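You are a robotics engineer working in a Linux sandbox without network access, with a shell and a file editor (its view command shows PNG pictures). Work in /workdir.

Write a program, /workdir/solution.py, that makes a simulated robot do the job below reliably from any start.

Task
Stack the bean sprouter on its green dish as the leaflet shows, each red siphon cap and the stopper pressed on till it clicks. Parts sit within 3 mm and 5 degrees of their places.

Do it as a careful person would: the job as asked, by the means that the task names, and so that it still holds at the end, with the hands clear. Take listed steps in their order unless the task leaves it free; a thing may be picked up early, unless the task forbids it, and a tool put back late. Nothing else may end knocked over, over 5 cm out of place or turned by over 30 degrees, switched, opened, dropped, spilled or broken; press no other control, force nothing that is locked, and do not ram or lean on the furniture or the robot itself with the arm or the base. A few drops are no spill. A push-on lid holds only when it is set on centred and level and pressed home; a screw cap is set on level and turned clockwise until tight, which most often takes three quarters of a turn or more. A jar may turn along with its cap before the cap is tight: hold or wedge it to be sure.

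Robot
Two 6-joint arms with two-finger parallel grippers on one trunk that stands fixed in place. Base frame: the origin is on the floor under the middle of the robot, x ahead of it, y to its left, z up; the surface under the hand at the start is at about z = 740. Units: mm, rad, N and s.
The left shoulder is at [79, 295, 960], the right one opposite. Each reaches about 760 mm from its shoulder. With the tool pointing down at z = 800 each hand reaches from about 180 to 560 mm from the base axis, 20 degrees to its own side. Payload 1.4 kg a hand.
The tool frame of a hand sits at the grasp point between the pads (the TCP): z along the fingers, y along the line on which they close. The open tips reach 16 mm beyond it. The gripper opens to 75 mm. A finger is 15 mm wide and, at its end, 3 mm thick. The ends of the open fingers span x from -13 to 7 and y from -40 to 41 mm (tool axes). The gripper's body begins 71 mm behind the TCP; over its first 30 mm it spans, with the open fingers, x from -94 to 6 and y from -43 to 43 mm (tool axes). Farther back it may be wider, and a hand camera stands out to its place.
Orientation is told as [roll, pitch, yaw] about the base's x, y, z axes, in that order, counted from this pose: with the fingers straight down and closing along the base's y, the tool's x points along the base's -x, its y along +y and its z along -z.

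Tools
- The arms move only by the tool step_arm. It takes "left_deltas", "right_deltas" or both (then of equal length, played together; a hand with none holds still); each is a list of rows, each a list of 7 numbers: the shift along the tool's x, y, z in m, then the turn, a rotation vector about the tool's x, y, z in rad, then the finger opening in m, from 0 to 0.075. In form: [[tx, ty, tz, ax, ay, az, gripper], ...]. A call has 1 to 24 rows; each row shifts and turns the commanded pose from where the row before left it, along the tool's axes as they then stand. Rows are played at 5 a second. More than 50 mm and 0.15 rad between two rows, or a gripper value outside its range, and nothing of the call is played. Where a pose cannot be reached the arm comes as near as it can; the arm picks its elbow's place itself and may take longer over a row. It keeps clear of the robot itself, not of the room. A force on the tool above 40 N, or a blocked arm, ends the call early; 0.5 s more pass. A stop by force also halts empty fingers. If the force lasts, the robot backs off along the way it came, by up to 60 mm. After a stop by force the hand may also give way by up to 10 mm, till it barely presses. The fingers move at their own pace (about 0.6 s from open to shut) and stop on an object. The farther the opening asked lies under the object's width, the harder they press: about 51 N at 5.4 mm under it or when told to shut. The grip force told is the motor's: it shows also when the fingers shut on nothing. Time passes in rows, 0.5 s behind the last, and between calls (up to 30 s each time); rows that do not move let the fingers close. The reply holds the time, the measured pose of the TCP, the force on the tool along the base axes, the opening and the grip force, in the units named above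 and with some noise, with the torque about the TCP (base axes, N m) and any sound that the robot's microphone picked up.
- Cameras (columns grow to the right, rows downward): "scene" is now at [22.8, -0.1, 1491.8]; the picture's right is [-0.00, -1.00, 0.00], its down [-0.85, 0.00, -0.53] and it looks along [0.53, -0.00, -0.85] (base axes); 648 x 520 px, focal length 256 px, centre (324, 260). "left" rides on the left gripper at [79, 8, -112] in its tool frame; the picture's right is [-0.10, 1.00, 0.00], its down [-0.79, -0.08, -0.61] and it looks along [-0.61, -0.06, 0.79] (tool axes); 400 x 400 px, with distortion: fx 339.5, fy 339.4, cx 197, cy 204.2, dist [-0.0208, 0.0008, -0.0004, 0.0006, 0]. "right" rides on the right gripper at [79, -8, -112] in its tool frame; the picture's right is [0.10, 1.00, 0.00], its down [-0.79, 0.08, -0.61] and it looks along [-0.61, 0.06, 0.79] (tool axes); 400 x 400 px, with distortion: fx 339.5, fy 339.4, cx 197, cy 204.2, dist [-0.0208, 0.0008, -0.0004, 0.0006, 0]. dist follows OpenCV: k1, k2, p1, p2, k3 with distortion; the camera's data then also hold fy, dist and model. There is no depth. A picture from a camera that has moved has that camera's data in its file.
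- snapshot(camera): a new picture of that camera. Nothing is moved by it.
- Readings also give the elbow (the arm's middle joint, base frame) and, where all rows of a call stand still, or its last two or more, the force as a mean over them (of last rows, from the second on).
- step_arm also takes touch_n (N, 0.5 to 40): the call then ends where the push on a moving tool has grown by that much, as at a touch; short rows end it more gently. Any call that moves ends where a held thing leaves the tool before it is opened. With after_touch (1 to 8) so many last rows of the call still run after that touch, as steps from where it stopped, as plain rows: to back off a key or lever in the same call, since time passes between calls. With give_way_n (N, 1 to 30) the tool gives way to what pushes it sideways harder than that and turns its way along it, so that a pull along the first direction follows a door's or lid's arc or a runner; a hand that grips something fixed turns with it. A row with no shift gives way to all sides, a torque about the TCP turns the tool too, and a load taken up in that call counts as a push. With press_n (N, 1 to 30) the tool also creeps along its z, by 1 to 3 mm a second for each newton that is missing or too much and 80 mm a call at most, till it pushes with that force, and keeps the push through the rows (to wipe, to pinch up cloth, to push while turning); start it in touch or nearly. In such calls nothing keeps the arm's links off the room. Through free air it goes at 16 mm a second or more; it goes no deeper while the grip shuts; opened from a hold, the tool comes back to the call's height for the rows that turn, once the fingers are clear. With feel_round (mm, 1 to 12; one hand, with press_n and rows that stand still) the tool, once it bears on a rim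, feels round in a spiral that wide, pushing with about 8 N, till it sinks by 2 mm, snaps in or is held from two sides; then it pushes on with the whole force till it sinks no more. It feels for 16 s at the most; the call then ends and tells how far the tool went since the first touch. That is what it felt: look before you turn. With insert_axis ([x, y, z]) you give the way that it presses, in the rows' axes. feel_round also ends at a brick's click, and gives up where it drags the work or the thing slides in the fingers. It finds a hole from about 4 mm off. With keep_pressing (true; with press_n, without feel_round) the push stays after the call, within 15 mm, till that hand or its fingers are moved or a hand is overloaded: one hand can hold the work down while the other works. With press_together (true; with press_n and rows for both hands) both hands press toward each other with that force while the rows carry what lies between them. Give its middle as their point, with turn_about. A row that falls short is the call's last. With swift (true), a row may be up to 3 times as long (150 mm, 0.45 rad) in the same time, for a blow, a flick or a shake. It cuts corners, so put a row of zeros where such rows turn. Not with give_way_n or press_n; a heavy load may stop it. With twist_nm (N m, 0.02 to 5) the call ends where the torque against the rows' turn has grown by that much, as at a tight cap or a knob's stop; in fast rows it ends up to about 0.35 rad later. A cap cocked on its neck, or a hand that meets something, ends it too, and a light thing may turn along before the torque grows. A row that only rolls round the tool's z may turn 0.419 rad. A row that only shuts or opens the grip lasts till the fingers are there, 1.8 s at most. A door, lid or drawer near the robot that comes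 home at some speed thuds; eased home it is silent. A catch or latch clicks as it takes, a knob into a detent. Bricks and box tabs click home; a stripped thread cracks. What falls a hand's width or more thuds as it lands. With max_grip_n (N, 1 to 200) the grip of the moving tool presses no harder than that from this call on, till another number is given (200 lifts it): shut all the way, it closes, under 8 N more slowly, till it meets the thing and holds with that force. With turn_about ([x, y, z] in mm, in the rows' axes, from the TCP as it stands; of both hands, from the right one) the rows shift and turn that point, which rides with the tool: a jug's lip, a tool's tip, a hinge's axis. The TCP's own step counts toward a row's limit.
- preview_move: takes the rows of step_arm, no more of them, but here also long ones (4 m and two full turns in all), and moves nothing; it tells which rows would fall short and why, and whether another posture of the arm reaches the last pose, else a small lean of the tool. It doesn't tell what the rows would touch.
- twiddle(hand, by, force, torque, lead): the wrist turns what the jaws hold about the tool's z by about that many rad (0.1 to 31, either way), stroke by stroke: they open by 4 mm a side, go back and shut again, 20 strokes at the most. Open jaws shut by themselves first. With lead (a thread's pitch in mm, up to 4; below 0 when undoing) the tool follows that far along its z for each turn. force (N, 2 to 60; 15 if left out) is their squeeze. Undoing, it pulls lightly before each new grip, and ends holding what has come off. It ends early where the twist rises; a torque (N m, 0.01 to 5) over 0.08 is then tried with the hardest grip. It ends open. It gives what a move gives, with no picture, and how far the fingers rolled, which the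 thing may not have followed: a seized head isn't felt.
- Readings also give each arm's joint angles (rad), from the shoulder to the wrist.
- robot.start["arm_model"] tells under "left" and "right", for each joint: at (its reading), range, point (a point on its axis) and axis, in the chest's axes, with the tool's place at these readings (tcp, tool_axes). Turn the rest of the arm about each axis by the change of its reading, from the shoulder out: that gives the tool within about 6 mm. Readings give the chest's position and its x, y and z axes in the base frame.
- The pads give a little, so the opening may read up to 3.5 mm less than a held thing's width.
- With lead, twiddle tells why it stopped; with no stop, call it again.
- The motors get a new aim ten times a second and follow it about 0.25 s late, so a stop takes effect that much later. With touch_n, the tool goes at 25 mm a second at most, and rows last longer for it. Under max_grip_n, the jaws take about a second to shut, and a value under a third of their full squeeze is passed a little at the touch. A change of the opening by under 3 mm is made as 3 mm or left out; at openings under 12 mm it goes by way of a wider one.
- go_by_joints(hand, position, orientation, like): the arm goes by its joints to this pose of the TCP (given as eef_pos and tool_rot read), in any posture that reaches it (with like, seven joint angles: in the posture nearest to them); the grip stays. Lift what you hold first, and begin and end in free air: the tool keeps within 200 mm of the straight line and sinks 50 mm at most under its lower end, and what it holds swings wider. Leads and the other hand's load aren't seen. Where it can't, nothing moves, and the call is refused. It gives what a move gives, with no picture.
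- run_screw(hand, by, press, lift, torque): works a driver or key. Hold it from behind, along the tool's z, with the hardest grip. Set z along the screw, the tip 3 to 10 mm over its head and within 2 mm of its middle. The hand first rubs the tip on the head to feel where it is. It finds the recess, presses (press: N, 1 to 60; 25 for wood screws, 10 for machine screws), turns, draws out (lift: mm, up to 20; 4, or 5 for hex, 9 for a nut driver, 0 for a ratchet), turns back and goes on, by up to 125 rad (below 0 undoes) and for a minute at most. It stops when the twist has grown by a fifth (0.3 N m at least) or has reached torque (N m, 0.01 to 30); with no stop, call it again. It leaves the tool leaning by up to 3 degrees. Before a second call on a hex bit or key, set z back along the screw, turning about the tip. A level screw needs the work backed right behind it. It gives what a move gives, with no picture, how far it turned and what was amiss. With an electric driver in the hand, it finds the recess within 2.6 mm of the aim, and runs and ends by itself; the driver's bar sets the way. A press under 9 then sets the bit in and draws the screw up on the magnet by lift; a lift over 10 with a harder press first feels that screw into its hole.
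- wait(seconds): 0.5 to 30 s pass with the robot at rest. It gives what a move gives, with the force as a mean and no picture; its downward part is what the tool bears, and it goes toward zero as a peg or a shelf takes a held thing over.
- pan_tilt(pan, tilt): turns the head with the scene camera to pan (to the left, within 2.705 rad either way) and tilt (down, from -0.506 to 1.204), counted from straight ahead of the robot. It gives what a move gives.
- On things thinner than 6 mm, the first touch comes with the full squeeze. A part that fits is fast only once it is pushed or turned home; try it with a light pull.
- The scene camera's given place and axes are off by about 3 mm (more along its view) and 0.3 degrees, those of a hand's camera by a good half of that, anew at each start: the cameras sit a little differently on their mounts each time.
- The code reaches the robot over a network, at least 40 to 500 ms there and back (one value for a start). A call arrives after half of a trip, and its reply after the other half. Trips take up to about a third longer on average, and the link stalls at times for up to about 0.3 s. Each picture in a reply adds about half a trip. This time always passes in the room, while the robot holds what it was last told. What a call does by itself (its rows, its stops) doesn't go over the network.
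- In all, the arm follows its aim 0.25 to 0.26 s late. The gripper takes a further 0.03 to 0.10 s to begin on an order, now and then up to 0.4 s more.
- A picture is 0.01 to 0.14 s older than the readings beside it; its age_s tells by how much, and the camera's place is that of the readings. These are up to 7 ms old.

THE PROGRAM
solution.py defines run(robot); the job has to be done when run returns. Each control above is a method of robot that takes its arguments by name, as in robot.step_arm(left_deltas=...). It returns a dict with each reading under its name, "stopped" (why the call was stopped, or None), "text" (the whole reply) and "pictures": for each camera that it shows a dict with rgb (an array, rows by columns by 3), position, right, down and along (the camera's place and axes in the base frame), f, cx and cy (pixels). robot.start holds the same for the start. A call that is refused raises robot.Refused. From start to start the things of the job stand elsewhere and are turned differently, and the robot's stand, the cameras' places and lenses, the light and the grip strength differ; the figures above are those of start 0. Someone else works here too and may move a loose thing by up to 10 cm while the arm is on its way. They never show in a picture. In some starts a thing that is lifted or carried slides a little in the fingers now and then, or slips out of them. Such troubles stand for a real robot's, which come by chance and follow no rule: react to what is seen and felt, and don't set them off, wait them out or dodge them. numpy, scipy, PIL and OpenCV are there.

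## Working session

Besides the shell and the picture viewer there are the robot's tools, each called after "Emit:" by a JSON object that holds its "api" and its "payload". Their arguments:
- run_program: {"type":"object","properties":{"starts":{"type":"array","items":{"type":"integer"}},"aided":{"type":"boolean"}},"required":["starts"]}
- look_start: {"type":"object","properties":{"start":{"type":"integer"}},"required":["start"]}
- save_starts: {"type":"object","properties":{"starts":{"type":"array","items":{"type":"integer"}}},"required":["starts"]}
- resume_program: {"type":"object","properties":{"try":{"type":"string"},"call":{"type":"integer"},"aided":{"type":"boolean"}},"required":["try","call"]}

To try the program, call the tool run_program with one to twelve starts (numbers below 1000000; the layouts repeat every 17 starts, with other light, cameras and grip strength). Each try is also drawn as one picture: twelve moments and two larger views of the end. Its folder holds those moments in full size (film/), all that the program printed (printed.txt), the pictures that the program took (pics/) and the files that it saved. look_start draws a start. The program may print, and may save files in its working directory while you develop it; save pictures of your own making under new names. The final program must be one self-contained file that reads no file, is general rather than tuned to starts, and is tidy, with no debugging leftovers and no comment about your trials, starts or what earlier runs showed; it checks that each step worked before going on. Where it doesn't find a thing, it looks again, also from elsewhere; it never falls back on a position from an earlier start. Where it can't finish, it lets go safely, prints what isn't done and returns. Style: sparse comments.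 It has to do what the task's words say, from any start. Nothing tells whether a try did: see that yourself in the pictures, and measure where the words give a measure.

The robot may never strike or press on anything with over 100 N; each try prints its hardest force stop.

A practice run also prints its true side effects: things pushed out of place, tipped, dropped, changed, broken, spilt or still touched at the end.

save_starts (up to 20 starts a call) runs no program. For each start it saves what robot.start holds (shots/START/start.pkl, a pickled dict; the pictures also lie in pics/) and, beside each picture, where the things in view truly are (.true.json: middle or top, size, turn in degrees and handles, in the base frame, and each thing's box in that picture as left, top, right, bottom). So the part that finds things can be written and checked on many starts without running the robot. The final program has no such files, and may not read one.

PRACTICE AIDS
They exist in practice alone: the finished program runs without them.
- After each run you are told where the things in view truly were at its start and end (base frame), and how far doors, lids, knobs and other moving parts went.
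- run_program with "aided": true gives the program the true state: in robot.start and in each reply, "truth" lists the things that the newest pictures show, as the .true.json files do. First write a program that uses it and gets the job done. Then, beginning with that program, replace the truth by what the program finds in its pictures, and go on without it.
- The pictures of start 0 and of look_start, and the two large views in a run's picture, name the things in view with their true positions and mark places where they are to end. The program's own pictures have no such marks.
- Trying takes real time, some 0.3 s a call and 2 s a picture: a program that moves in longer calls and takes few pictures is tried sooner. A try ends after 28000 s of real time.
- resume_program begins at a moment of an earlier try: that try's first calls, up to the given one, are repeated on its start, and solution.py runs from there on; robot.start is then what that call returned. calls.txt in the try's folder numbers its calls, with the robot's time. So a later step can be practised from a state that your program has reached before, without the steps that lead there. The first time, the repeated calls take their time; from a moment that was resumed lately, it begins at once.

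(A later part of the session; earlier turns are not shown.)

```bash
cd /workdir && wc -l src/*.py && cat src/a_geo.py src/b_vis.py
```

```text
  177 src/a_geo.py
  198 src/b_vis.py
  306 src/c_arm.py
  590 src/d_job.py
 1271 total
"""Stacks the bean sprouter on its dish. Units: mm, rad, N."""
import itertools
from contextlib import suppress
from copy import copy
from dataclasses import dataclass, field, replace
from functools import lru_cache

import cv2
import numpy as np
from scipy import ndimage
from scipy.spatial.transform import Rotation

TABLE = 740.0
UP = np.array([0.0, 0.0, 1.0])
FLAT = np.array([1.0, 1.0, 0.0])
DOWN_AXES = np.diag([-1.0, 1.0, -1.0])


# Geometry

def norm(v):
    return np.linalg.norm(v, axis=-1)


def apart(a, b):
    return norm((a - b) * FLAT)


def unit(v):
    return v / np.maximum(norm(v), 1e-9)[..., None]


def turn(vector):
    return cv2.Rodrigues(np.asarray(vector, float))[0]


def turn_of(matrix):
    return Rotation.from_matrix(matrix).as_rotvec()


def angle_between(a, b):
    return np.arctan2(norm(np.cross(a, b)), a @ b)


def turn_between(a, b):
    return turn(unit(np.cross(a, b)) * angle_between(a, b))


def angle_about(axis, a, b):
    return np.arctan2(np.linalg.det([axis, a, b]), a @ b - (axis @ a) * (axis @ b))


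def leaning(yaw, pitch):
    """Tool axes with level jaws and the fingers leaning by pitch toward the heading yaw."""
    return turn(UP * yaw) @ turn([0, -pitch, 0]) @ DOWN_AXES


@dataclass(eq=False)
class Pose:
    pos: np.ndarray
    axes: np.ndarray

    def shifted(self, shift):
        return Pose(self.pos + shift, self.axes)

    def inverse(self):
        return Pose(-self.pos @ self.axes, self.axes.T)

    def carry(self, points):
        return self.pos + points @ self.axes.T


class Shape:
    """A solid of revolution, given by its section (radius, height) and the corners that show as lines."""

    def __init__(self, name, colour, section, creases=()):
        self.name, self.colour, self.creases = name, colour, creases
        self.section = np.array(section, float)
        self.radius, self.height = self.section.max(0)
        self.small = self.radius < 30
        self.contrast = 0.45 if colour == "red" else 0.7
        self.normals = unit((np.roll(self.section, -1, 0) - self.section)[:, ::-1] * [1, -1])
        solid = np.zeros((250, 350), np.uint8)
        cv2.fillPoly(solid, [np.int32(np.round(5 * self.section)) + [0, 5]], 1)
        self.solid = cv2.erode(solid, np.ones((3, 3))) > 0


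SPIGOT = [(59, 0), (61.5, 3), (61.5, 6.8), (66, 6.8)]
DISH = Shape("dish", "dull green", [(0, 0), (62, 0), (66, 6), (66, 40), (62.6, 40), (61.1, 38), (61.1, 4), (0, 4)], [3])
TRAY = Shape("tray", "white", [(0, 0), *SPIGOT, (66, 44), (64.1, 44), (62.6, 42), (62.6, 9), (5, 9), (5, 22),
                               (3.5, 24), (1.7, 24), (1.7, 9), (0, 9)], [12])
LID = Shape("lid", "vivid green", [(9, 0), *SPIGOT, (66, 10.3), (18.1, 14), (16.1, 16), (16.1, 26), (10.7, 26),
                                   (9, 24)], [10])
CAP = Shape("siphon cap", "red", [(0, 0), (10.2, 0), (10.2, 20.7), (8.3, 23.3), (0, 23.3)], [3])
STOPPER = Shape("stopper", "white", [(0, 0), (7.1, 0), (8.6, 1.5), (8.6, 10), (13.2, 10), (13.2, 23), (12, 24.3),
                                     (0, 24.3)])


@dataclass(eq=False)
class Thing:
    shape: Shape
    foot: np.ndarray
    axis: np.ndarray = field(default_factory=UP.copy)
    match: float = 0.0

    def at(self, height):
        return self.foot + self.axis * height

    @property
    def middle(self):
        return self.at(self.shape.height / 2)

    @property
    def tilt(self):
        return angle_between(self.axis, UP)

    @property
    def toppled(self):
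        return self.tilt > 0.9

    @property
    def bottom(self):
        return self.middle[2] - self.half_height

    @property
    def half_height(self):
        return self.shape.height / 2 * abs(self.axis[2]) + self.shape.radius * np.sin(self.tilt)

    def shifted(self, shift):
        return replace(self, foot=self.foot + shift)

    def carried(self, pose):
        return replace(self, foot=pose.carry(self.foot), axis=pose.axes @ self.axis)

    def pointing(self, axis):
        return replace(self, foot=self.middle - axis * self.shape.height / 2, axis=axis)

    def hull(self):
        """Points round both ends of the cylinder that holds the thing."""
        angles = np.arange(24) * np.pi / 12
        ring = self.shape.radius * np.c_[np.cos(angles), np.sin(angles)] @ np.linalg.svd(self.axis[None])[2][1:]
        return np.vstack([end + ring * k for end in (self.foot, self.at(self.shape.height)) for k in (0.4, 1)])

    def outline(self, eye, spacing):
        """Points and tangents of the contours that face an eye, hidden ones included."""
        section, normals = self.shape.section, self.shape.normals
        rise = self.axis @ (eye - self.foot)
        away, toward = norm(eye - self.at(rise)), unit(eye - self.at(rise))
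        points, tangents = [], []
        for k, ((r, z), (next_r, next_z)) in enumerate(zip(section, np.roll(section, -1, 0))):
            if r == 0:
                continue
            before, after = normals[k - 1], normals[k]
            a = np.linspace(0, 2 * np.pi, max(16, int(2 * np.pi * r / spacing)), endpoint=False)
            sight = np.c_[away * np.cos(a) - r, np.full(len(a), rise - z)]
            faces = (sight @ before > 0).astype(int) + (sight @ after > 0)
            convex = before[0] * after[1] > before[1] * after[0]
            a = a[(faces == 1) & convex | (faces == 2) & (k in self.shape.creases)]
            points.append(np.c_[r * np.cos(a), r * np.sin(a), np.full(len(a), z)])
            tangents.append(np.c_[-np.sin(a), np.cos(a), np.zeros(len(a))])
            if next_r == r and next_z - z > 5 and away > r:
                heights = np.arange(z + 0.5, next_z, spacing)[:, None]
                for side in (-1, 1):
                    points.append([r * r / away, side * r * np.sqrt(1 - (r / away) ** 2), 0] + heights * UP)
                    tangents.append(0 * heights + UP)
        frame = np.array([toward, np.cross(self.axis, toward), self.axis])
        return self.foot + np.vstack(points) @ frame, np.vstack(tangents) @ frame

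    def hides(self, eye, points):
        rays, start = unit(eye - points), points - self.foot
        t = np.arange(0.4, 150, 0.8)
        z = (start @ self.axis)[:, None] + (rays @ self.axis)[:, None] * t
        rr = (start * start).sum(1)[:, None] + 2 * (start * rays).sum(1)[:, None] * t + t * t - z * z
        rows, columns = np.int32(5 * z + 5.5), np.int32(5 * np.sqrt(np.maximum(rr, 0)) + 0.5)
        return self.shape.solid[np.clip(rows, 0, 249), np.minimum(columns, 349)].any(1)


# Vision

CELL = 2.0
MAP = np.dstack(np.meshgrid(np.arange(160, 860, CELL), np.arange(-700, 660, CELL), 0.0, indexing="ij"))


def disc(radius):
    size = 2 * int(radius) + 1
    return cv2.getStructuringElement(cv2.MORPH_ELLIPSE, (size, size))


def ramp(value, low, high):
    return np.clip((value - low) / (high - low), 0, 1)


def camera_pose(picture):
    axes = np.array([picture["right"], picture["down"], picture["along"]]).T
    return Pose(np.array(picture["position"], float), turn(turn_of(axes)))


class View:
    """A picture with its camera. Pixels that are not free are hidden by something and are left out."""

    def __init__(self, picture, camera):
        self.eye, self.axes = camera.pos, camera.axes
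        self.focal = np.array([picture["f"], picture.get("fy", picture["f"])])
        self.centre = np.array([picture["cx"], picture["cy"]])
        self.dist = np.array(picture.get("dist", np.zeros(5)), float)
        r, g, b = cv2.split(cv2.GaussianBlur(np.float32(picture["rgb"]), (0, 0), 0.8))
        self.rgb = picture["rgb"]  #DBG
        total = r + g + b + 1
        self.tones = np.dstack([total / 3, 1.5 * (r - g), 1.5 * ((r + g) / 2 - b)])
        self.free = np.ones(r.shape, bool)
        purple, warm = (r - 2 * g + b) / total, (r - b) / total
        pale = (abs(purple) < 0.04) & (abs(warm) < 0.09) & (total > 1.25 * np.median(total))
        warm = warm - (np.median(warm[pale]) if pale.sum() > 100 else 0)
        green, vivid = ramp(-purple, 0.04, 0.08) * ramp((g - r) / total, -0.02, 0.02), ramp(-purple, 0.22, 0.32)
        self.colours = {
            "red": ramp(purple, 0.1, 0.26),
            "dull green": green * (1 - 0.35 * vivid),
            "vivid green": green * (0.65 + 0.35 * vivid),
            "blue": ramp(-warm, 0.06, 0.14),
            "white": ramp(abs(purple), 0.07, 0.035) * ramp(abs(warm), 0.13, 0.05)
            * ramp(total / np.median(total), 0.55, 0.85)}

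    def project(self, points):
        c = (points - self.eye) @ self.axes
        x, y = c[..., 0] / np.maximum(c[..., 2], 1), c[..., 1] / np.maximum(c[..., 2], 1)
        k1, k2, p1, p2, k3 = self.dist
        rr = np.minimum(x * x + y * y, 1.5)
        k = 1 + rr * (k1 + rr * (k2 + rr * k3))
        bent = [x * k + 2 * p1 * x * y + p2 * (rr + 2 * x * x), y * k + p1 * (rr + 2 * y * y) + 2 * p2 * x * y]
        return np.stack(bent, -1) * self.focal + self.centre

    def ray(self, pixel):
        xy = ((pixel - self.centre) / self.focal).reshape(1, 1, 2)
        return unit(self.axes @ np.append(cv2.undistortPoints(xy, np.eye(3), self.dist), 1))

    def at_height(self, point, z):
        """The point at a given height on the line of sight through another."""
        return self.eye + (point - self.eye) * (z - self.eye[2]) / (point - self.eye)[2]

    def scale(self, thing):
        return self.focal[0] / norm(thing.middle - self.eye)

    @staticmethod
    def sample(image, pixels):
        return cv2.remap(image, np.float32(pixels), None, cv2.INTER_LINEAR, borderMode=cv2.BORDER_REPLICATE)

    def shows(self, pixels):
        size = np.array(self.free.shape[::-1])
        index = np.int32(np.round(np.clip(pixels, 0, size - 1)))
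        return ((pixels > 3) & (pixels < size - 4)).all(-1) & self.free[index[..., 1], index[..., 0]]

    def cover(self, points, margin=0):
        """The pixels within the convex hull of some points."""
        mask = np.zeros(self.free.shape, np.uint8)
        pixels = np.int32(np.round(np.clip(self.project(points), -9999, 9999)))
        cv2.fillConvexPoly(mask, cv2.convexHull(pixels), 1)
        return cv2.dilate(mask, disc(margin)) > 0

    def silhouette(self, thing, margin=0):
        return self.cover(thing.outline(self.eye, 4)[0], margin)

    def without(self, things):
        view = copy(self)
        for thing in things:
            view.free = view.free & ~self.silhouette(thing, 1 + 3 * self.scale(thing))
        return view

    def tint(self, thing):
        """The share of a thing's silhouette that has its colour."""
        inside = self.silhouette(thing) & self.free
        return self.colours[thing.shape.colour][inside].sum() / (inside.sum() + 1)

    def spots(self, shape, floor=TABLE):
        """Places where a patch of the shape's colour and size stands out, the likeliest first."""
        pixels = self.project(MAP + UP * (floor + shape.height / 2))
        seen = np.float32(self.shows(pixels))
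        colour = self.sample(self.colours[shape.colour], pixels) * seen
        rim = shape.radius + 0.35 * shape.height
        kernels = [np.float32(disc(r / CELL)) for r in (shape.radius, rim, rim + 14)]
        sums, areas = ([cv2.filter2D(image, -1, k, borderType=cv2.BORDER_CONSTANT) for k in kernels]
                       for image in (colour, seen))
        score = (sums[0] / np.maximum(areas[0], 0.6 * kernels[0].sum())
                 - (sums[2] - sums[1]) / (areas[2] - areas[1] + 1) * (1.5 if shape.small else 0.7))
        found = []
        while score.max() > shape.contrast and len(found) < 6:
            place = MAP.reshape(-1, 3)[score.argmax()]
            found.append(Thing(shape, place + UP * floor, match=score.max()))
            score[norm(MAP - place) < 1.7 * shape.radius] = 0
        return found

    def contour(self, thing, spacing, others=()):
        """The visible contour of a thing: points, their pixels and the normals in the picture."""
        points, tangents = thing.outline(self.eye, spacing / self.scale(thing))
        for other in (thing, *others):
            keep = ~other.hides(self.eye, points)
            points, tangents = points[keep], tangents[keep]
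        pixels = self.project(points)
        return points, pixels, unit(self.project(points + 0.2 * tangents) - pixels)[:, ::-1] * [1, -1]

    def search(self, thing, within, others=()):
        """Shifts a thing across the picture, by some mm at most, to where edges and colour match best."""
        small, reach = thing.shape.small, int(within * self.scale(thing)) + 1
        _, pixels, normals = self.contour(thing, 2 if small else 4, others)
        bins = np.int32(np.round(np.arctan2(normals[:, 1], normals[:, 0]) / np.pi * 12)) % 12
        tones = cv2.GaussianBlur(self.tones, (0, 0), 1)
        gx, gy = cv2.Sobel(tones, cv2.CV_32F, 1, 0) / 8, cv2.Sobel(tones, cv2.CV_32F, 0, 1) / 8
        strength = np.hypot(norm(gx), norm(gy)) + 1e-3
        weight = (0.2 + cv2.dilate(self.colours[thing.shape.colour], disc(3))) * self.free
        score = np.zeros((2 * reach + 1, 2 * reach + 1))
        near = ((pixels > -reach) & (pixels < np.array(self.free.shape[::-1]) + reach - 1)).all(1)
        for k in range(12):
            across = norm(gx * np.cos(k * np.pi / 12) + gy * np.sin(k * np.pi / 12))
            edge = np.float32((across / strength) ** 12 * across / (across + 6) * weight)
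            edge = np.pad(cv2.GaussianBlur(cv2.dilate(edge, disc(1)), (0, 0), 1 if small else 1.5), 2 * reach)
            for x, y in np.int32(np.round(pixels[near & (bins == k)])) + reach:
                score += edge[y:y + 2 * reach + 1, x:x + 2 * reach + 1]
        shift = np.array(np.unravel_index(score.argmax(), score.shape))[::-1] - reach
        swing = turn_between(thing.middle - self.eye, self.ray(self.project(thing.middle) + shift))
        return thing.shifted(self.eye + swing @ (thing.middle - self.eye) - thing.middle)

    def edges(self, pixels, normals, reach):
        """How far along each normal the nearest clear edge lies, and how clear it is."""
        steps = np.arange(-reach - 1, reach + 1.01, 0.5)
        line = pixels[:, None] + normals[:, None] * steps[:, None]
        tones = self.sample(self.tones, line)
        slope = norm(tones[:, 2:] - tones[:, :-2]) * self.shows(line[:, 1:-1])
        a, b, c, steps = slope[:, :-2], slope[:, 1:-1], slope[:, 2:], steps[2:-2]
        peak = (b >= a) & (b > c) & (a > 0) & (c > 0)
        best = np.arange(len(pixels)), (np.sqrt(b) * peak * np.exp(-(steps / reach) ** 2)).argmax(1)
        a, b, c, peak = a[best], b[best], c[best], peak[best]
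        offsets = steps[best[1]] + peak * 0.25 * (a - c) / np.minimum(a - 2 * b + c, -1e-6)
        return offsets, peak * b * b / (b * b + 64) * self.shows(pixels)

    def fit(self, guess, tilt, others=(), slide=20.0, reach=None):
        """Fits a thing's contour to the edges; tilt and slide tell how far off the guess may be."""
        thing, prior = guess, np.repeat([slide, tilt], [3, 2]) ** -2.0
        for span in np.round(np.geomspace(reach or (5 if guess.shape.small else 9), 1.6, 7)):
            points, pixels, normals = self.contour(thing, 1.5 if thing.shape.small else 3, others)
            shown = self.shows(pixels).sum()
            if shown < 15:
                return replace(guess, match=0.0)
            offsets, clear = self.edges(pixels, normals, span)
            hinges = np.linalg.svd(thing.axis[None])[2][1:]
            motions = [*np.eye(3), *(np.cross(hinge, points - thing.foot) for hinge in hinges)]
            slopes = np.array([((self.project(points + 1e-3 * m) - pixels) * normals).sum(1) for m in motions]).T * 1e3
            back = np.r_[guess.foot - thing.foot, hinges @ np.cross(thing.axis, guess.axis)]
            step = np.zeros(5)
            for share in (1, 0.5, 0.3, 0.25):
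                weights = clear / (1 + ((offsets - slopes @ step) / (share * span)) ** 2) ** 2 / (0.5 * span) ** 2
                step = np.linalg.solve(slopes.T * weights @ slopes + np.diag(prior),
                                       slopes.T * weights @ offsets + prior * back)
            hits = (abs(offsets - slopes @ step) < 1) & (clear > 0.2)
            thing = Thing(thing.shape, thing.foot + step[:3], turn(step[3:] @ hinges) @ thing.axis,
                          hits.sum() / max(shown, 0.3 * len(pixels)))
        dbg_fit(self, thing, pixels + normals * (slopes @ step)[:, None], hits)  #DBG
        return thing

    def locate(self, guess, within, tilt, others=()):
        """The thing near a guess, or None where the picture does not show it."""
        thing = self.fit(self.search(guess, within, others), tilt, others)
        return thing if thing.match > 0.35 and self.tint(thing) > 0.25 else None

    def examine(self, guess, within):
        """Like locate, for a thing that may have tilted or toppled."""
        small = guess.shape.small
        best = self.locate(guess, within, 0.01 if small and not guess.toppled else 0.05)
        bar = best.match + 0.1 if best else 0.55
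        if bar < 0.82:
            for tilt, heading in itertools.product([np.pi / 2] if small else [0.15, 0.35], np.arange(10) * np.pi / 5):
                thing = self.locate(guess.pointing(turn(UP * heading) @ turn([0, tilt, 0]) @ UP), within, 0.15)
                if thing and thing.match > bar:
                    best, bar = thing, thing.match
        return best
```

```bash
cd /workdir && cat src/c_arm.py
```

```text
# Arms

JAW_ROOM = 24
JOINTS = [0, 1, 3, 4, 5, 6]
JOINT_STIFFNESS = np.array([80, 80, 80, 10, 10, 10]) * 1e3
FINGER = np.array([[-60, 0, -80], [-65.7, 2.2, -55.8], [-7.9, 0, 14.9], [6.6, 0.5, 16.9], [5.6, 3.2, 12],
                   [5.9, 7.3, -12.2], [6.7, 24.4, -55.2], [7, 27, -68]])
WRIST = np.array([-44, 0, -240])
PALM = np.array(list(itertools.product((-94, -60, -27, 6), (-48, 0, 48), (-71, -110, -160, -220))), float)
CAMERA = np.array([(x, y, z) for x, z in ((96, -99), (112, -120), (60, -125), (30, -130)) for y in (-32, 0, 32)], float)


class Trouble(Exception):
    """A step did not work; it may be tried again."""


class Unseen(Trouble):
    """A picture does not show a thing where it was expected."""


def fingers(gap):
    """Points along the outline of each finger, in tool axes."""
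    points = np.vstack([np.linspace(a, b, int(norm(b - a) / 9) + 2) for a, b in zip(FINGER, FINGER[1:])])
    return [(points + [0, gap / 2, 0]) * [1, side, 1] for side in (-1, 1)]


@lru_cache
def hand_points(gap):
    return np.vstack([*fingers(gap), PALM, CAMERA])


def column(thing):
    """The upright cylinder (x, y, radius, top) that holds a thing."""
    radius = thing.shape.radius + 0.25 * thing.shape.height * np.sin(thing.tilt)
    return [*thing.middle[:2], radius, thing.middle[2] + thing.half_height]


def relief(thing):
    """Columns for the wall or knob of a big part, for reaching what lies in or on it."""
    top = thing.foot[2] + thing.shape.height
    if thing.shape is LID:
        return [[*thing.foot[:2], 16, top]]
    return [[*(thing.foot + turn(UP * a)[0] * 82)[:2], 20, top] for a in np.arange(32) * np.pi / 16]


def gaps(points, columns):
    """How far each point is beside and above each column."""
    columns = np.reshape(columns, (-1, 4))
    return norm(points[:, None, :2] - columns[:, :2]) - columns[:, 2], points[:, None, 2] - columns[:, 3]


def clearance(points, columns):
    return np.maximum(*gaps(points, columns)).min(initial=999)


def lift_over(points, columns, side, top):
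    beside, above = gaps(points, columns)
    return (top - above[beside < side]).max(initial=0)


class Chain:
    """Closed-form kinematics of one arm, built from the robot's arm model."""

    def __init__(self, start, side):
        model, chest = start["arm_model"][side], np.array(start["chest position"])
        self.at = np.array(model["at"])[JOINTS]
        self.range = np.array(model["range"])[JOINTS]
        self.point = np.array(model["point"])[JOINTS] + chest
        self.axis = unit(np.array(model["axis"])[JOINTS])
        self.tool = Pose(np.array(model["tcp"]) + chest, turn(turn_of(np.array(model["tool_axes"]).T)))
        self.wrist = self.point[5] + self.axis[5] * (self.axis[5] @ (self.point[4] - self.point[5]))

    def forward(self, q):
        rot, shift = np.eye(3), np.zeros(3)
        for point, axis, angle in zip(self.point, self.axis, q - self.at):
            step = turn(axis * angle)
            shift, rot = shift + rot @ (point - step @ point), rot @ step
        return Pose(rot @ self.tool.pos + shift, rot @ self.tool.axes)

    def inverse(self, pose):
        """Joint angles for a pose, and the reach that the arm has to spare there."""
        a, p = self.axis, self.point
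        rot = pose.axes @ self.tool.axes.T
        wrist = pose.pos + rot @ (self.wrist - self.tool.pos)
        base = angle_about(a[0], self.wrist - p[0], wrist - p[0])
        back = turn(-a[0] * base)
        rot, wrist = back @ rot, p[0] + back @ (wrist - p[0])
        roll_axis = rot @ a[5]
        side = np.sign(np.linalg.det([a[1], a[4], a[5]]))
        swing = side * (np.arcsin(np.clip(a[1] @ roll_axis, -1, 1)) - np.arcsin(a[1] @ a[5]))
        swung = turn(a[4] * swing)
        pitch = angle_about(a[1], swung @ a[5], roll_axis)
        pitched = turn(a[1] * pitch)
        roll = angle_about(a[5], a[4], swung.T @ pitched.T @ rot @ a[4])
        span = wrist - pitched @ (self.wrist - p[3]) - p[1]
        upper, fore = p[2] - p[1], p[3] - p[2]
        cosine = (span @ span - upper @ upper - fore @ fore) / (2 * norm(upper) * norm(fore))
        bent = angle_about(a[1], upper, fore)
        elbow = np.sign(bent) * np.arccos(np.clip(cosine, -1, 1)) - bent
        shoulder = angle_about(a[1], upper + turn(a[1] * elbow) @ fore, span)
        q = self.at + [base, shoulder, elbow, pitch - shoulder - elbow, swing, roll]
        q[5] = (q[5] + np.pi) % (2 * np.pi) - np.pi
        return q, norm(upper) + norm(fore) - norm(span)

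    def slack(self, pose):
        """How well a pose is reached, in mm of reach or its like in joint travel; below 0 it is not."""
        q, spare = self.inverse(pose)
        travel = np.minimum(q - self.range[:, 0], self.range[:, 1] - q).min()
        return min(spare - 5, 200 * (travel - 0.03))

    def pushing(self, pose, force):
        """The pose to command so that the soft joints bear straight down on something at this pose."""
        q = self.inverse(pose)[0]
        levers = np.array([self.forward(q + step).pos[2] - self.forward(q).pos[2] for step in 1e-4 * np.eye(6)]) / 1e-4
        return self.forward(q - force * levers / JOINT_STIFFNESS)


class Arm:
    """One arm. Its readings are off by a bias and a lean, which it learns from looking at level things."""

    def __init__(self, robot, side):
        self.robot, self.side, self.sign = robot, side, 1 if side == "left" else -1
        self.chain = Chain(robot.start, side)
        self.shoulder = self.chain.point[0] * FLAT
        self.bias, self.lean = np.zeros(3), np.zeros(3)
        self.held, self.clicked, self.registered = None, False, False
        self.read(robot.start)
        self.command, self.opening = self.reading, 75
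        camera, tool = camera_pose(robot.start["pictures"][side]), self.reading.inverse()
        self.mount = Pose(tool.carry(camera.pos), tool.axes @ camera.axes)
        self.rest = Pose(np.array([250, 490 * self.sign, TABLE + 250]), leaning(0.8 * self.sign, 0.17))

    def read(self, reply):
        axes = Rotation.from_euler("xyz", reply[self.side + "_tool_rot"]).as_matrix() @ DOWN_AXES
        self.reading = Pose(np.array(reply[self.side + "_eef_pos"], float), axes)
        self.gap = reply[self.side + "_finger_gap"]
        self.force = np.array(reply[self.side + "_contact_force"])  #DBG

    def heading(self, pos):
        return np.arctan2(*(pos - self.shoulder)[1::-1])

    def outward(self, pos):
        return unit(pos * FLAT - self.shoulder)

    def true(self, reading):
        lean = turn(UP * self.heading(reading.pos)) @ self.lean
        return Pose(reading.pos + self.bias, turn(lean) @ reading.axes)

    def as_read(self, pose):
        lean = turn(UP * self.heading(pose.pos - self.bias)) @ self.lean
        return Pose(pose.pos - self.bias, turn(-lean) @ pose.axes)

    @property
    def pose(self):
        return self.true(self.reading)

    @property
    def aim(self):
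        return self.true(self.command)

    def register(self, seen, known):
        """Learns the errors of the readings from how a level thing at a known place was seen."""
        pos, level = self.pose.pos, turn_between(seen.axis, UP)
        self.lean = self.lean + turn(-UP * self.heading(pos)) @ turn_of(level)
        self.bias = self.bias + known.foot - pos - level @ (seen.foot - pos)
        self.registered = True

    def body_room(self, pose):
        camera = pose.carry(self.mount.pos) - self.bias
        trunk = np.interp(camera[2], (900, 1000), (188, 165))
        return min(apart(camera, self.shoulder) - 135, camera[0] - trunk, pose.carry(WRIST)[0] - 140)

    def slack(self, pose):
        return min(self.chain.slack(self.as_read(pose)), self.body_room(pose))

    def reachable(self, pose):
        """The pose, drawn in or out as far as needed to be in reach."""
        for _ in range(80):
            if self.slack(pose) >= 0:
                return pose
            pose = pose.shifted(self.outward(pose.pos) * (3 if self.body_room(pose) < 0 else -3))
        raise Trouble(f"a pose is out of the {self.side} arm's reach")

    def play(self, commands):
        rows = []
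        for command in commands:
            shift, rot = self.command.inverse().carry(command.pos), self.command.axes.T @ command.axes
            rows.append([float(x) for x in (*shift / 1000, *turn_of(rot), self.opening / 1000)])
            self.command = command
        for first in range(0, len(rows), 24):
            reply = self.robot.step_arm(**{self.side + "_deltas": rows[first:first + 24]})
            self.read(reply)
            self.clicked |= any(line.startswith("heard") and "snap" in line for line in reply["text"].splitlines())
            stop = reply["stopped"] or "out of reach" in reply["text"] and "out of reach"
            if stop:
                self.command = self.reading
            if self.held and self.gap < 2:
                self.held, stop = None, "the part has slipped out"
            if stop:
                raise Trouble(f"the {self.side} arm stopped: {stop}")

    def follow(self, poses, step=30.0, pause=0):
        """Moves through poses in straight lines, by so many mm a row, and pauses for some rows."""
        commands = [self.command]
        for pose in poses:
            start, end = commands[-1], self.as_read(pose)
            shift, swing = end.pos - start.pos, turn_of(end.axes @ start.axes.T)
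            count = int(max(norm(shift) / step, norm(swing) / 0.13)) + 1
            for t in np.arange(1, count + 1) / count:
                commands.append(Pose(start.pos + t * shift, turn(t * swing) @ start.axes))
        self.play(commands[1:] + commands[-1:] * pause)

    def nudge(self, shift, swing=(0, 0, 0), step=5.0):
        self.follow([self.reachable(Pose(self.aim.pos + shift, turn(swing) @ self.aim.axes))], step, pause=1)

    def settle(self, pos):
        """Works off what sag and friction leave between the tool and its goal."""
        for _ in range(4):
            if norm(pos - self.pose.pos) < 1.2:
                break
            self.nudge(np.clip(0.7 * (pos - self.pose.pos), -4, 4))

        self.opening = opening
        self.play([self.command] * 3)

    def lower(self, depth):
        """Lowers the hand by about some depth, until it rests lightly on something."""
        goal = self.chain.pushing(self.command.shifted(-UP * depth), 1.2)
        for _ in range(12):
            self.follow([self.true(goal)], 3, pause=1)
            if self.reading.pos[2] - self.command.pos[2] > 6.5:
                return
            goal = self.chain.pushing(self.command.shifted(-UP), 0.5)
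        raise Trouble(f"the {self.side} hand felt nothing under it")

    def release(self):
        """Takes the strain off, lets go and draws the hand up."""
        self.held = None
        self.follow([self.pose], 5, pause=1)
        self.set_grip(self.gap + JAW_ROOM)
        self.nudge(UP * 45, step=10)

    def press(self):
        """Bears down and eases off, harder each time, until a click is heard."""
        rest, self.clicked = self.reading, False
        for peak in (20, 25, 30):
            forces = [*np.linspace(3, peak, 13), peak, peak, *np.linspace(peak, 1.5, 9)]
            with suppress(Trouble):
                self.play([self.chain.pushing(rest, force) for force in forces])
            dbg("     press", peak, self.force, self.reading.pos - rest.pos, self.clicked)  #DBG
            if self.clicked:
                return
            if not self.held or norm(self.reading.pos - rest.pos) > 8:
                break
        raise Trouble("no click was heard")

    def body(self, pose, gap):
        """Points on the hand, on what it holds and under the forearm."""
        points = pose.carry(np.vstack([hand_points(gap), *([self.held.hull()] if self.held else [])]))
        forearm = np.linspace(pose.carry(WRIST), self.chain.point[1], 16)[:10] - 40 * UP
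        side = 35 * np.cross(UP, self.outward(pose.pos))
        return np.vstack([points, forearm - side, forearm + side])

    def travel(self, goal, columns):
        """Goes up, swings about the shoulder just clear of the columns, and comes down on the goal."""
        start, goal = self.aim, self.reachable(goal)
        gap, sag = max(self.gap, self.opening), UP * max(0, start.pos[2] - self.pose.pos[2])
        sweep = self.heading(goal.pos) - self.heading(start.pos)
        shift = turn(-UP * sweep) @ (goal.pos - self.shoulder) + self.shoulder - start.pos
        twist = self.chain.inverse(goal)[0][5] - self.chain.inverse(start)[0][5]
        twist = twist * self.chain.axis[5] @ self.chain.tool.axes
        swing = turn_of(turn(-UP * sweep) @ goal.axes @ turn(-twist) @ start.axes.T)
        path = []
        for t in np.linspace(0, 1, int(norm(self.body(goal, gap) - self.body(start, gap)).max() / 22) + 2):
            about = turn(UP * sweep * t)
            path.append(Pose(self.shoulder + about @ (start.pos + t * shift - self.shoulder),
                             about @ turn(t * swing) @ start.axes @ turn(t * twist)))
        columns = [*columns, [0, 0, 9999, TABLE]]
        heights = np.array([pose.pos[2] + lift_over(self.body(pose, gap) - sag, columns, 35, 22) for pose in path])
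        heights = np.minimum(np.maximum.accumulate(heights), np.maximum.accumulate(heights[::-1])[::-1])
        path = [self.reachable(pose.shifted(UP * (z - pose.pos[2]))) for pose, z in zip(path, heights)]
        self.follow([*path, goal], 30 if self.held else 45, pause=2)

    def look(self):
        picture = self.robot.snapshot(camera=self.side)["pictures"][self.side]
        camera, back = camera_pose(picture), self.mount.inverse()
        self.reading = Pose(camera.carry(back.pos), camera.axes @ back.axes)
        view = View(picture, Pose(self.pose.carry(self.mount.pos), self.pose.axes @ self.mount.axes))
        view.free[int(view.centre[1] + 0.29 * view.focal[1]):] = False
        for finger in fingers(self.gap):
            view.free &= ~view.cover(self.pose.carry(finger), 9)
        return view

    def check_held(self, within, others=()):
        """Looks how the held thing now sits in the fingers, and gives the picture."""
        view, guess = self.look(), self.held.carried(self.pose)
        free = view.free
        view.free = free | guess.shape.small
        thing = view.fit(view.search(guess, within, others), 0.02 if guess.shape.small else 0.05, others)
        view.free = free
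        if thing.match > 0.6:
            self.held = thing.carried(self.pose.inverse())
        dbg("  held", thing.carried(self.pose.inverse()), "moved", norm(thing.middle - guess.middle), np.degrees(angle_between(thing.axis, guess.axis)), self.gap)  #DBG
        return view
```

```bash
cd /workdir && sed -n 1,330p src/d_job.py
```

```text
# The job

ORDER = [TRAY, CAP, TRAY, CAP, TRAY, CAP, LID, STOPPER]
STACK_HEIGHT = 172
PIPE_HEIGHT = 24
GRIP_HEIGHT = {DISH: 32, TRAY: 36, LID: 34.5, CAP: 26.5, STOPPER: 34}
GRIP_RADIUS = {DISH: 64, TRAY: 64.5, LID: 0, CAP: 0, STOPPER: 0}
GRIP_WIDTH = {DISH: 4.6, TRAY: 4.4, LID: 31.7, CAP: 19.7, STOPPER: 25}
FIT_DEPTH = {TRAY: 6.8, LID: 6.8, CAP: 17, STOPPER: 10}


@dataclass(eq=False)
class Grasp:
    """How an arm takes a thing, and the spin of the hand from facing outward when it puts it down."""
    arm: Arm
    yaw: float
    pitch: float
    spin: float
    cost: float

    def on(self, thing):
        shape, axes, back = thing.shape, leaning(self.yaw, self.pitch), 12 * np.sin(self.pitch)
        if thing.toppled:
            under = thing.at(0.7 * shape.height) * FLAT + UP * thing.bottom
            return Pose(under + turn(UP * self.yaw) @ [-back, 0, 23], axes)
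        reach = turn(UP * self.yaw) @ [-back, self.arm.sign * GRIP_RADIUS[shape], GRIP_HEIGHT[shape]]
        tilt = turn_between(UP, thing.axis)
        return Pose(thing.foot + tilt @ reach, tilt @ axes)


def strain(arm, pose, shape, columns, rise):
    """What it costs to grip or let go at a pose and to rise from it; infinite where that cannot be done."""
    slack = min(arm.slack(pose), arm.slack(pose.shifted(UP * rise)))
    if slack < 2:
        return np.inf
    room = clearance(arm.body(pose, GRIP_WIDTH[shape] + JAW_ROOM), columns)
    return np.inf if room < 1 else (max(0, 25 - slack) / 10) ** 2 + (max(0, 18 - room) / 5) ** 2


def levelling(axis):
    """Tool axes that bring an axis in the hand as near upright as a hand on the table can."""
    swing = turn_of(turn_between(DOWN_AXES @ axis, UP))
    return turn(np.clip(swing, [-0.6, -0.85, 0], [0.6, 0.66, 0])) @ DOWN_AXES


def placing(arm, held, place, spin=0.0):
    """The tool pose that stands a held thing on a place."""
    pos, level = place, levelling(held.axis)
    for _ in range(3):
        axes = turn(UP * (arm.heading(pos) + spin)) @ level
        thing = held.carried(Pose(np.zeros(3), axes))
        pos = place - thing.middle * FLAT - UP * thing.bottom
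    return Pose(pos, axes)


def seat_on(under, shape):
    mouth = PIPE_HEIGHT if shape is CAP else under.shape.height
    return Thing(shape, under.at(mouth - FIT_DEPTH[shape]))


def viewpoint(arm, point, distance, pitch):
    """The pose from which the hand's camera has a point in the clear part of its picture."""
    axes = leaning(arm.heading(point), np.radians(pitch))
    return Pose(point - axes @ arm.mount.carry(distance * unit(np.array([0, -0.24, 1]))), axes)


def astray(thing):
    return thing.tilt > 0.1 or thing.bottom > TABLE + 20


class Bench:
    """What stands where on the table, and what the arms can do about it."""

    def __init__(self, robot):
        self.robot = robot
        self.arms = [Arm(robot, "left"), Arm(robot, "right")]
        self.todo = list(ORDER)
        self.stack, self.loose, self.clutter = [], [], []
        self.ground, self.misses, self.bad_grasps = [], [], []
        self.scene = None

    def other(self, arm):
        return self.arms[arm is self.arms[0]]

    def columns(self, without=None):
        return [column(t) for t in self.loose + self.stack if t is not without] + self.clutter

    def obstacles(self, thing):
        """The columns round a thing; of a big part that carries it, only what stands up beside it."""
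        columns = list(self.clutter)
        for t in self.loose + self.stack:
            if t is thing:
                continue
            if t.shape.small or apart(t.middle, thing.middle) > t.shape.radius:
                columns.append(column(t))
            elif thing.shape.small:
                columns += relief(t)
        return columns

    def park(self, *arms):
        for arm in arms:
            if norm(arm.aim.pos - arm.rest.pos) > 40:
                arm.travel(arm.rest, self.columns())

    def overview(self):
        picture = self.robot.snapshot(camera="scene")["pictures"]["scene"]
        self.scene = View(picture, camera_pose(picture))
        return self.scene

    def survey(self):
        """Finds the stack and all loose parts, with the hands' cameras where the head's does not show them."""
        self.park(*self.arms)
        view = self.overview()
        self.find_stack(view)
        tilted, self.loose = [t for t in self.loose if t.tilt > 0.1], []
        for shape in (LID, TRAY, CAP, STOPPER):
            for thing in self.detect(view, shape, self.todo.count(shape)):
                known = [t for t in tilted if t.shape is shape and apart(t.middle, thing.middle) < 20]
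                self.loose.append(known[0] if known else thing)
        self.clutter = self.things_on_mat(view)
        if self.missing():
            self.look_around()
        dbg("survey", *self.stack[:1], "|", *self.loose, len(self.clutter))  #DBG
        if not self.stack:
            raise Trouble("the dish is not in sight")

    def missing(self):
        shapes = [t.shape for t in self.loose]
        wanted = [shape for shape in (LID, TRAY, CAP, STOPPER) if shapes.count(shape) < self.todo.count(shape)]
        return wanted if self.stack else [DISH, *wanted]

    def find_stack(self, view):
        if len(self.stack) < 2:
            known, self.stack = self.stack, []
            self.stack = self.detect(view, DISH, 1) or known
            return
        top = self.stack[-1]
        for within in (10, 115):
            clear = view.without(self.loose)
            seen = clear.fit(clear.search(top, within), 0.01, slide=5, reach=3)
            shift = view.at_height(seen.middle, top.middle[2]) - top.middle
            dbg("  stack", within, seen.match, shift)  #DBG
            if seen.match > 0.5 and view.tint(seen) > 0.5:
                self.stack = [t.shifted(shift * (norm(shift) > 12)) for t in self.stack]
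                return

    def candidates(self, view, shape):
        """Spots that may be a part not yet found. Red is sought within the loose parts, too."""
        clear = view.without(self.stack + [t for t in self.loose if shape is not CAP or t.shape.small])
        spots = clear.spots(shape)
        for spot in spots:
            spot.match -= 0.1 * sum(t.shape is shape and apart(t.middle, spot.middle) < 15 for t in self.misses)
        return sorted((s for s in spots if s.match > shape.contrast), key=lambda s: -s.match)

    def detect(self, view, shape, count):
        found = []
        for spot in self.candidates(view, shape) if count else []:
            seen = spot if shape.small else view.fit(view.search(spot, 14), 0.02, slide=5, reach=3)
            thing = spot.shifted(view.at_height(seen.middle, spot.middle[2]) - spot.middle)
            if (shape.small or spot.match * seen.match > 0.55) and len(found) < count:
                found.append(thing)
        return found

    def things_on_mat(self, view):
        pixels = view.project(MAP + UP * TABLE)
        mat = ndimage.binary_opening(view.sample(view.colours["blue"], pixels) > 0.5, iterations=4)
        hull = np.zeros(mat.shape, np.uint8)
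        if mat.any():
            cv2.fillConvexPoly(hull, cv2.convexHull(cv2.findNonZero(np.uint8(mat))), 1)
        taken = (hull > 0) & ~mat & view.without(self.stack + self.loose).shows(pixels)
        taken = ndimage.binary_opening(taken, iterations=5)
        return [[x, y, 10, TABLE + 80] for x, y, _ in MAP[::8, ::8][taken[::8, ::8]]]

    def look_around(self):
        dbg("LOOK AROUND", [s.name for s in self.missing()])  #DBG
        for arm in self.arms:
            arm.opening = 75
            if self.stack and self.missing():
                self.look_on_stack(arm)
            for heading in np.radians([-60, -30, 0]) * arm.sign:
                if self.missing():
                    pos = arm.shoulder + turn(UP * heading) @ [330, 0, TABLE + 240]
                    arm.travel(Pose(pos, leaning(heading, 0.1)), self.columns())
                    self.look_on_table(arm.look())
            self.park(arm)

    def look_on_table(self, view):
        for shape in self.missing():
            for spot in self.candidates(view, shape):
                thing = shape in self.missing() and view.examine(spot, 25)
                dbg("   try", spot, thing)  #DBG
                if thing and thing.match > 0.55 and (shape.small or abs(thing.bottom - TABLE - 15) < 35):
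                    if shape.small:
                        thing = spot
                    if all(t.shape is not shape or apart(t.middle, thing.middle) > 25 for t in self.loose + self.stack):
                        (self.stack if shape is DISH else self.loose).append(thing)

    def look_on_stack(self, arm):
        top = self.stack[-1]
        arm.travel(viewpoint(arm, top.at(top.shape.height), 280, 5), self.columns())
        view = arm.look()
        for shape in self.missing():
            if shape.small:
                spots = [s for s in view.spots(shape, top.foot[2] + 8) if apart(s.foot, top.foot) < top.shape.radius]
                fitted = top.shape is TRAY and self.todo[0] is not CAP
                things = [view.examine(s, 15) for s in spots if not fitted or apart(s.foot, top.foot) > 15]
            else:
                things = [view.examine(seat_on(top, shape), 60)]
            dbg("   on stack", *things)  #DBG
            floor = top.foot[2] + (-15 if shape.small else 20)
            self.loose += [t for t in things if t and t.match > 0.55 and t.foot[2] > floor][:1]

    def best_grasp(self, thing, place, columns, limit=np.inf):
        """The easiest grasp from which a thing can also be stood on a place, or None."""
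        options = []
        for arm in self.arms:
            heading = arm.heading(thing.foot)
            twists = np.radians(np.arange(-100, 101, 10))
            if abs(thing.axis[2]) < 0.6:
                twists = (np.arctan2(*thing.axis[1::-1]) - heading + [0, np.pi]) % (2 * np.pi) - np.pi
            tried = [g for g, pos in self.bad_grasps if g.arm is arm and apart(pos, thing.middle) < 25]
            for twist, pitch in itertools.product(twists, np.radians(np.arange(-35 if astray(thing) else 0, 46, 5))):
                yaw = heading + twist
                cost = twist ** 2 + (4 * pitch - 1) ** 2 + apart(thing.foot, arm.shoulder) / 1000
                cost += 3 * sum(abs(g.yaw - yaw) < 0.3 and abs(g.pitch - pitch) < 0.15 for g in tried)
                if thing.toppled:
                    axis = thing.axis @ leaning(yaw, pitch)
                    cost += 30 * angle_between(levelling(axis) @ axis, UP)
                for spin in (0, -1.5, 1.5) if thing.toppled else (0,):
                    options.append(Grasp(arm, yaw, pitch, spin, cost + abs(spin)))
        best, around = None, [c for c in columns if norm(c[:2] - place[:2]) > 20 and c[3] > place[2] + 5]
        for grasp in sorted(options, key=lambda g: g.cost):
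            if grasp.cost >= limit:
                break
            pose = grasp.on(thing)
            grasp.cost += strain(grasp.arm, pose, thing.shape, columns, 70)
            if grasp.cost < limit:
                end = placing(grasp.arm, thing.carried(pose.inverse()), place, grasp.spin)
                grasp.cost += strain(grasp.arm, end, thing.shape, around, 40)
            if grasp.cost < limit:
                best, limit = grasp, grasp.cost
        return best

    def free_places(self, room, columns):
        """Places amid those where parts have stood, and so on the table, that are clear of the columns."""
        self.ground += [t.foot[:2] for t in self.loose + self.stack]
        span = cv2.convexHull(np.float32(self.ground))
        places = MAP[::6, ::6].reshape(-1, 3) + UP * TABLE
        places = places[[cv2.pointPolygonTest(span, tuple(p[:2]), False) > 0 for p in places]]
        return places[gaps(places, columns)[0].min(1, initial=999) > room]

    def blocked(self, thing, site):
        """Whether a full stack at the site would crowd a small part, hide it or keep the hands from it."""
        away, tower = apart(thing.foot, site), [*site[:2], DISH.radius, TABLE + STACK_HEIGHT]
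        if away > 300 or not thing.shape.small:
            return False
        if away < DISH.radius + 35 or clearance(np.linspace(thing.middle, self.scene.eye, 60), [tower]) < 18:
            return True
        columns = [column(t) for t in self.loose if t is not thing and t.shape.small]
        unhindered = self.best_grasp(thing, site + UP * 120, columns)
        limit = max(5.5, unhindered.cost + 1) if unhindered else 5.5
        return not self.best_grasp(thing, site + UP * 120, [*columns, tower], limit)

    def choose_site(self):
        """Where both arms can build with ease, and the small parts that have to make way for that."""
        dish = self.stack[0].foot
        sites = self.free_places(DISH.radius + 28, [column(t) for t in self.loose if not t.shape.small] + self.clutter)
        sites = np.vstack([dish, sites[apart(sites, dish) > 30]])
        reach = np.array([apart(sites, arm.shoulder) for arm in self.arms])
        costs = (np.maximum(0, reach.max(0) - 485) / 35) ** 2 + (np.maximum(0, 460 - reach.min(0)) / 22) ** 2
        costs[1:] += 2 + apart(sites[1:], dish) / 300
        least = costs + sum(1.5 * (apart(sites, t.foot) < DISH.radius + 35) for t in self.loose)
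        best = np.inf, dish, []
        for k in np.argsort(least)[:40]:
            if least[k] < best[0]:
                way = [t for t in self.loose if self.blocked(t, sites[k])]
                best = min(best, (costs[k] + 1.5 * len(way), sites[k], way), key=lambda b: b[0])
        dbg("site", best[0], best[1], *best[2])  #DBG
        return best[1:]

    def spare_places(self, thing, site):
        """Handy places where a thing is out of the way of a stack at the site, the nearest first."""
        radius = thing.shape.radius
        places = self.free_places(radius + (32 if thing.shape.small else 15), self.columns(thing))
        places = places[apart(places, site) > DISH.radius + radius + (50 if thing.shape.small else 15)]
        reach = np.min([apart(places, arm.shoulder) for arm in self.arms], 0)
        places = places[np.argsort(apart(places, thing.foot) + 2 * abs(reach - 400))][:300:4]
        return (place for place in places if not self.blocked(Thing(thing.shape, place), site))


class Job(Bench):
    def __init__(self, robot):
        super().__init__(robot)
        self.frame = self.origin = None
        self.dish_moves = 0

    def pick(self, thing, grasp):
        """Homes in on a thing by the hand's camera, grips it and lifts it."""
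        arm, shape, seen = grasp.arm, thing.shape, thing
        dbg("PICK", thing, arm.side, np.degrees([grasp.yaw - arm.heading(thing.foot), grasp.pitch, grasp.spin]), grasp.cost)  #DBG
        self.bad_grasps.append((grasp, thing.middle))
        arm.opening = GRIP_WIDTH[shape] + JAW_ROOM
        for back, rise, within in ((35, 65, 30), (0, 42, 10)):
            columns = [*self.columns(thing), column(seen)]
            hover = grasp.on(seen).shifted(turn(UP * grasp.yaw) @ [-back, 0, rise])
            if clearance(arm.body(hover, arm.opening), columns) < 15 or arm.slack(hover) < 0:
                hover = grasp.on(seen).shifted(UP * rise)
            arm.travel(hover, columns)
            seen = arm.look().examine(seen, within)
            dbg("  seen", seen, dbg_truth(thing.foot))  #DBG
            if seen is None:
                self.misses.append(thing)
                raise Unseen(f"the {shape.name} is not where it was")
            if angle_between(seen.axis, thing.axis) > (0.5 if shape.small else 0.15):
                thing.foot, thing.axis = seen.foot + (thing.middle - seen.middle) * FLAT, seen.axis
                raise Trouble(f"the {shape.name} does not stand as expected")
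        pose = grasp.on(seen)
        arm.follow([pose.shifted(UP * 30), pose], 8, pause=1)
        arm.settle(pose.pos)
        dbg("  at grasp", arm.pose.pos - pose.pos, "lag", arm.pose.pos - arm.aim.pos)  #DBG
        if norm(arm.pose.pos - pose.pos) < 6:
            arm.set_grip(0)
        dbg("  gap", arm.gap)  #DBG
        if abs(arm.gap - GRIP_WIDTH[shape]) > 2.5:
            arm.release()
            raise Trouble(f"the grip on the {shape.name} failed")
        self.bad_grasps.pop()
        arm.held, self.origin = seen.carried(arm.pose.inverse()), arm.pose
        (self.stack if shape is DISH else self.loose).remove(thing)
```

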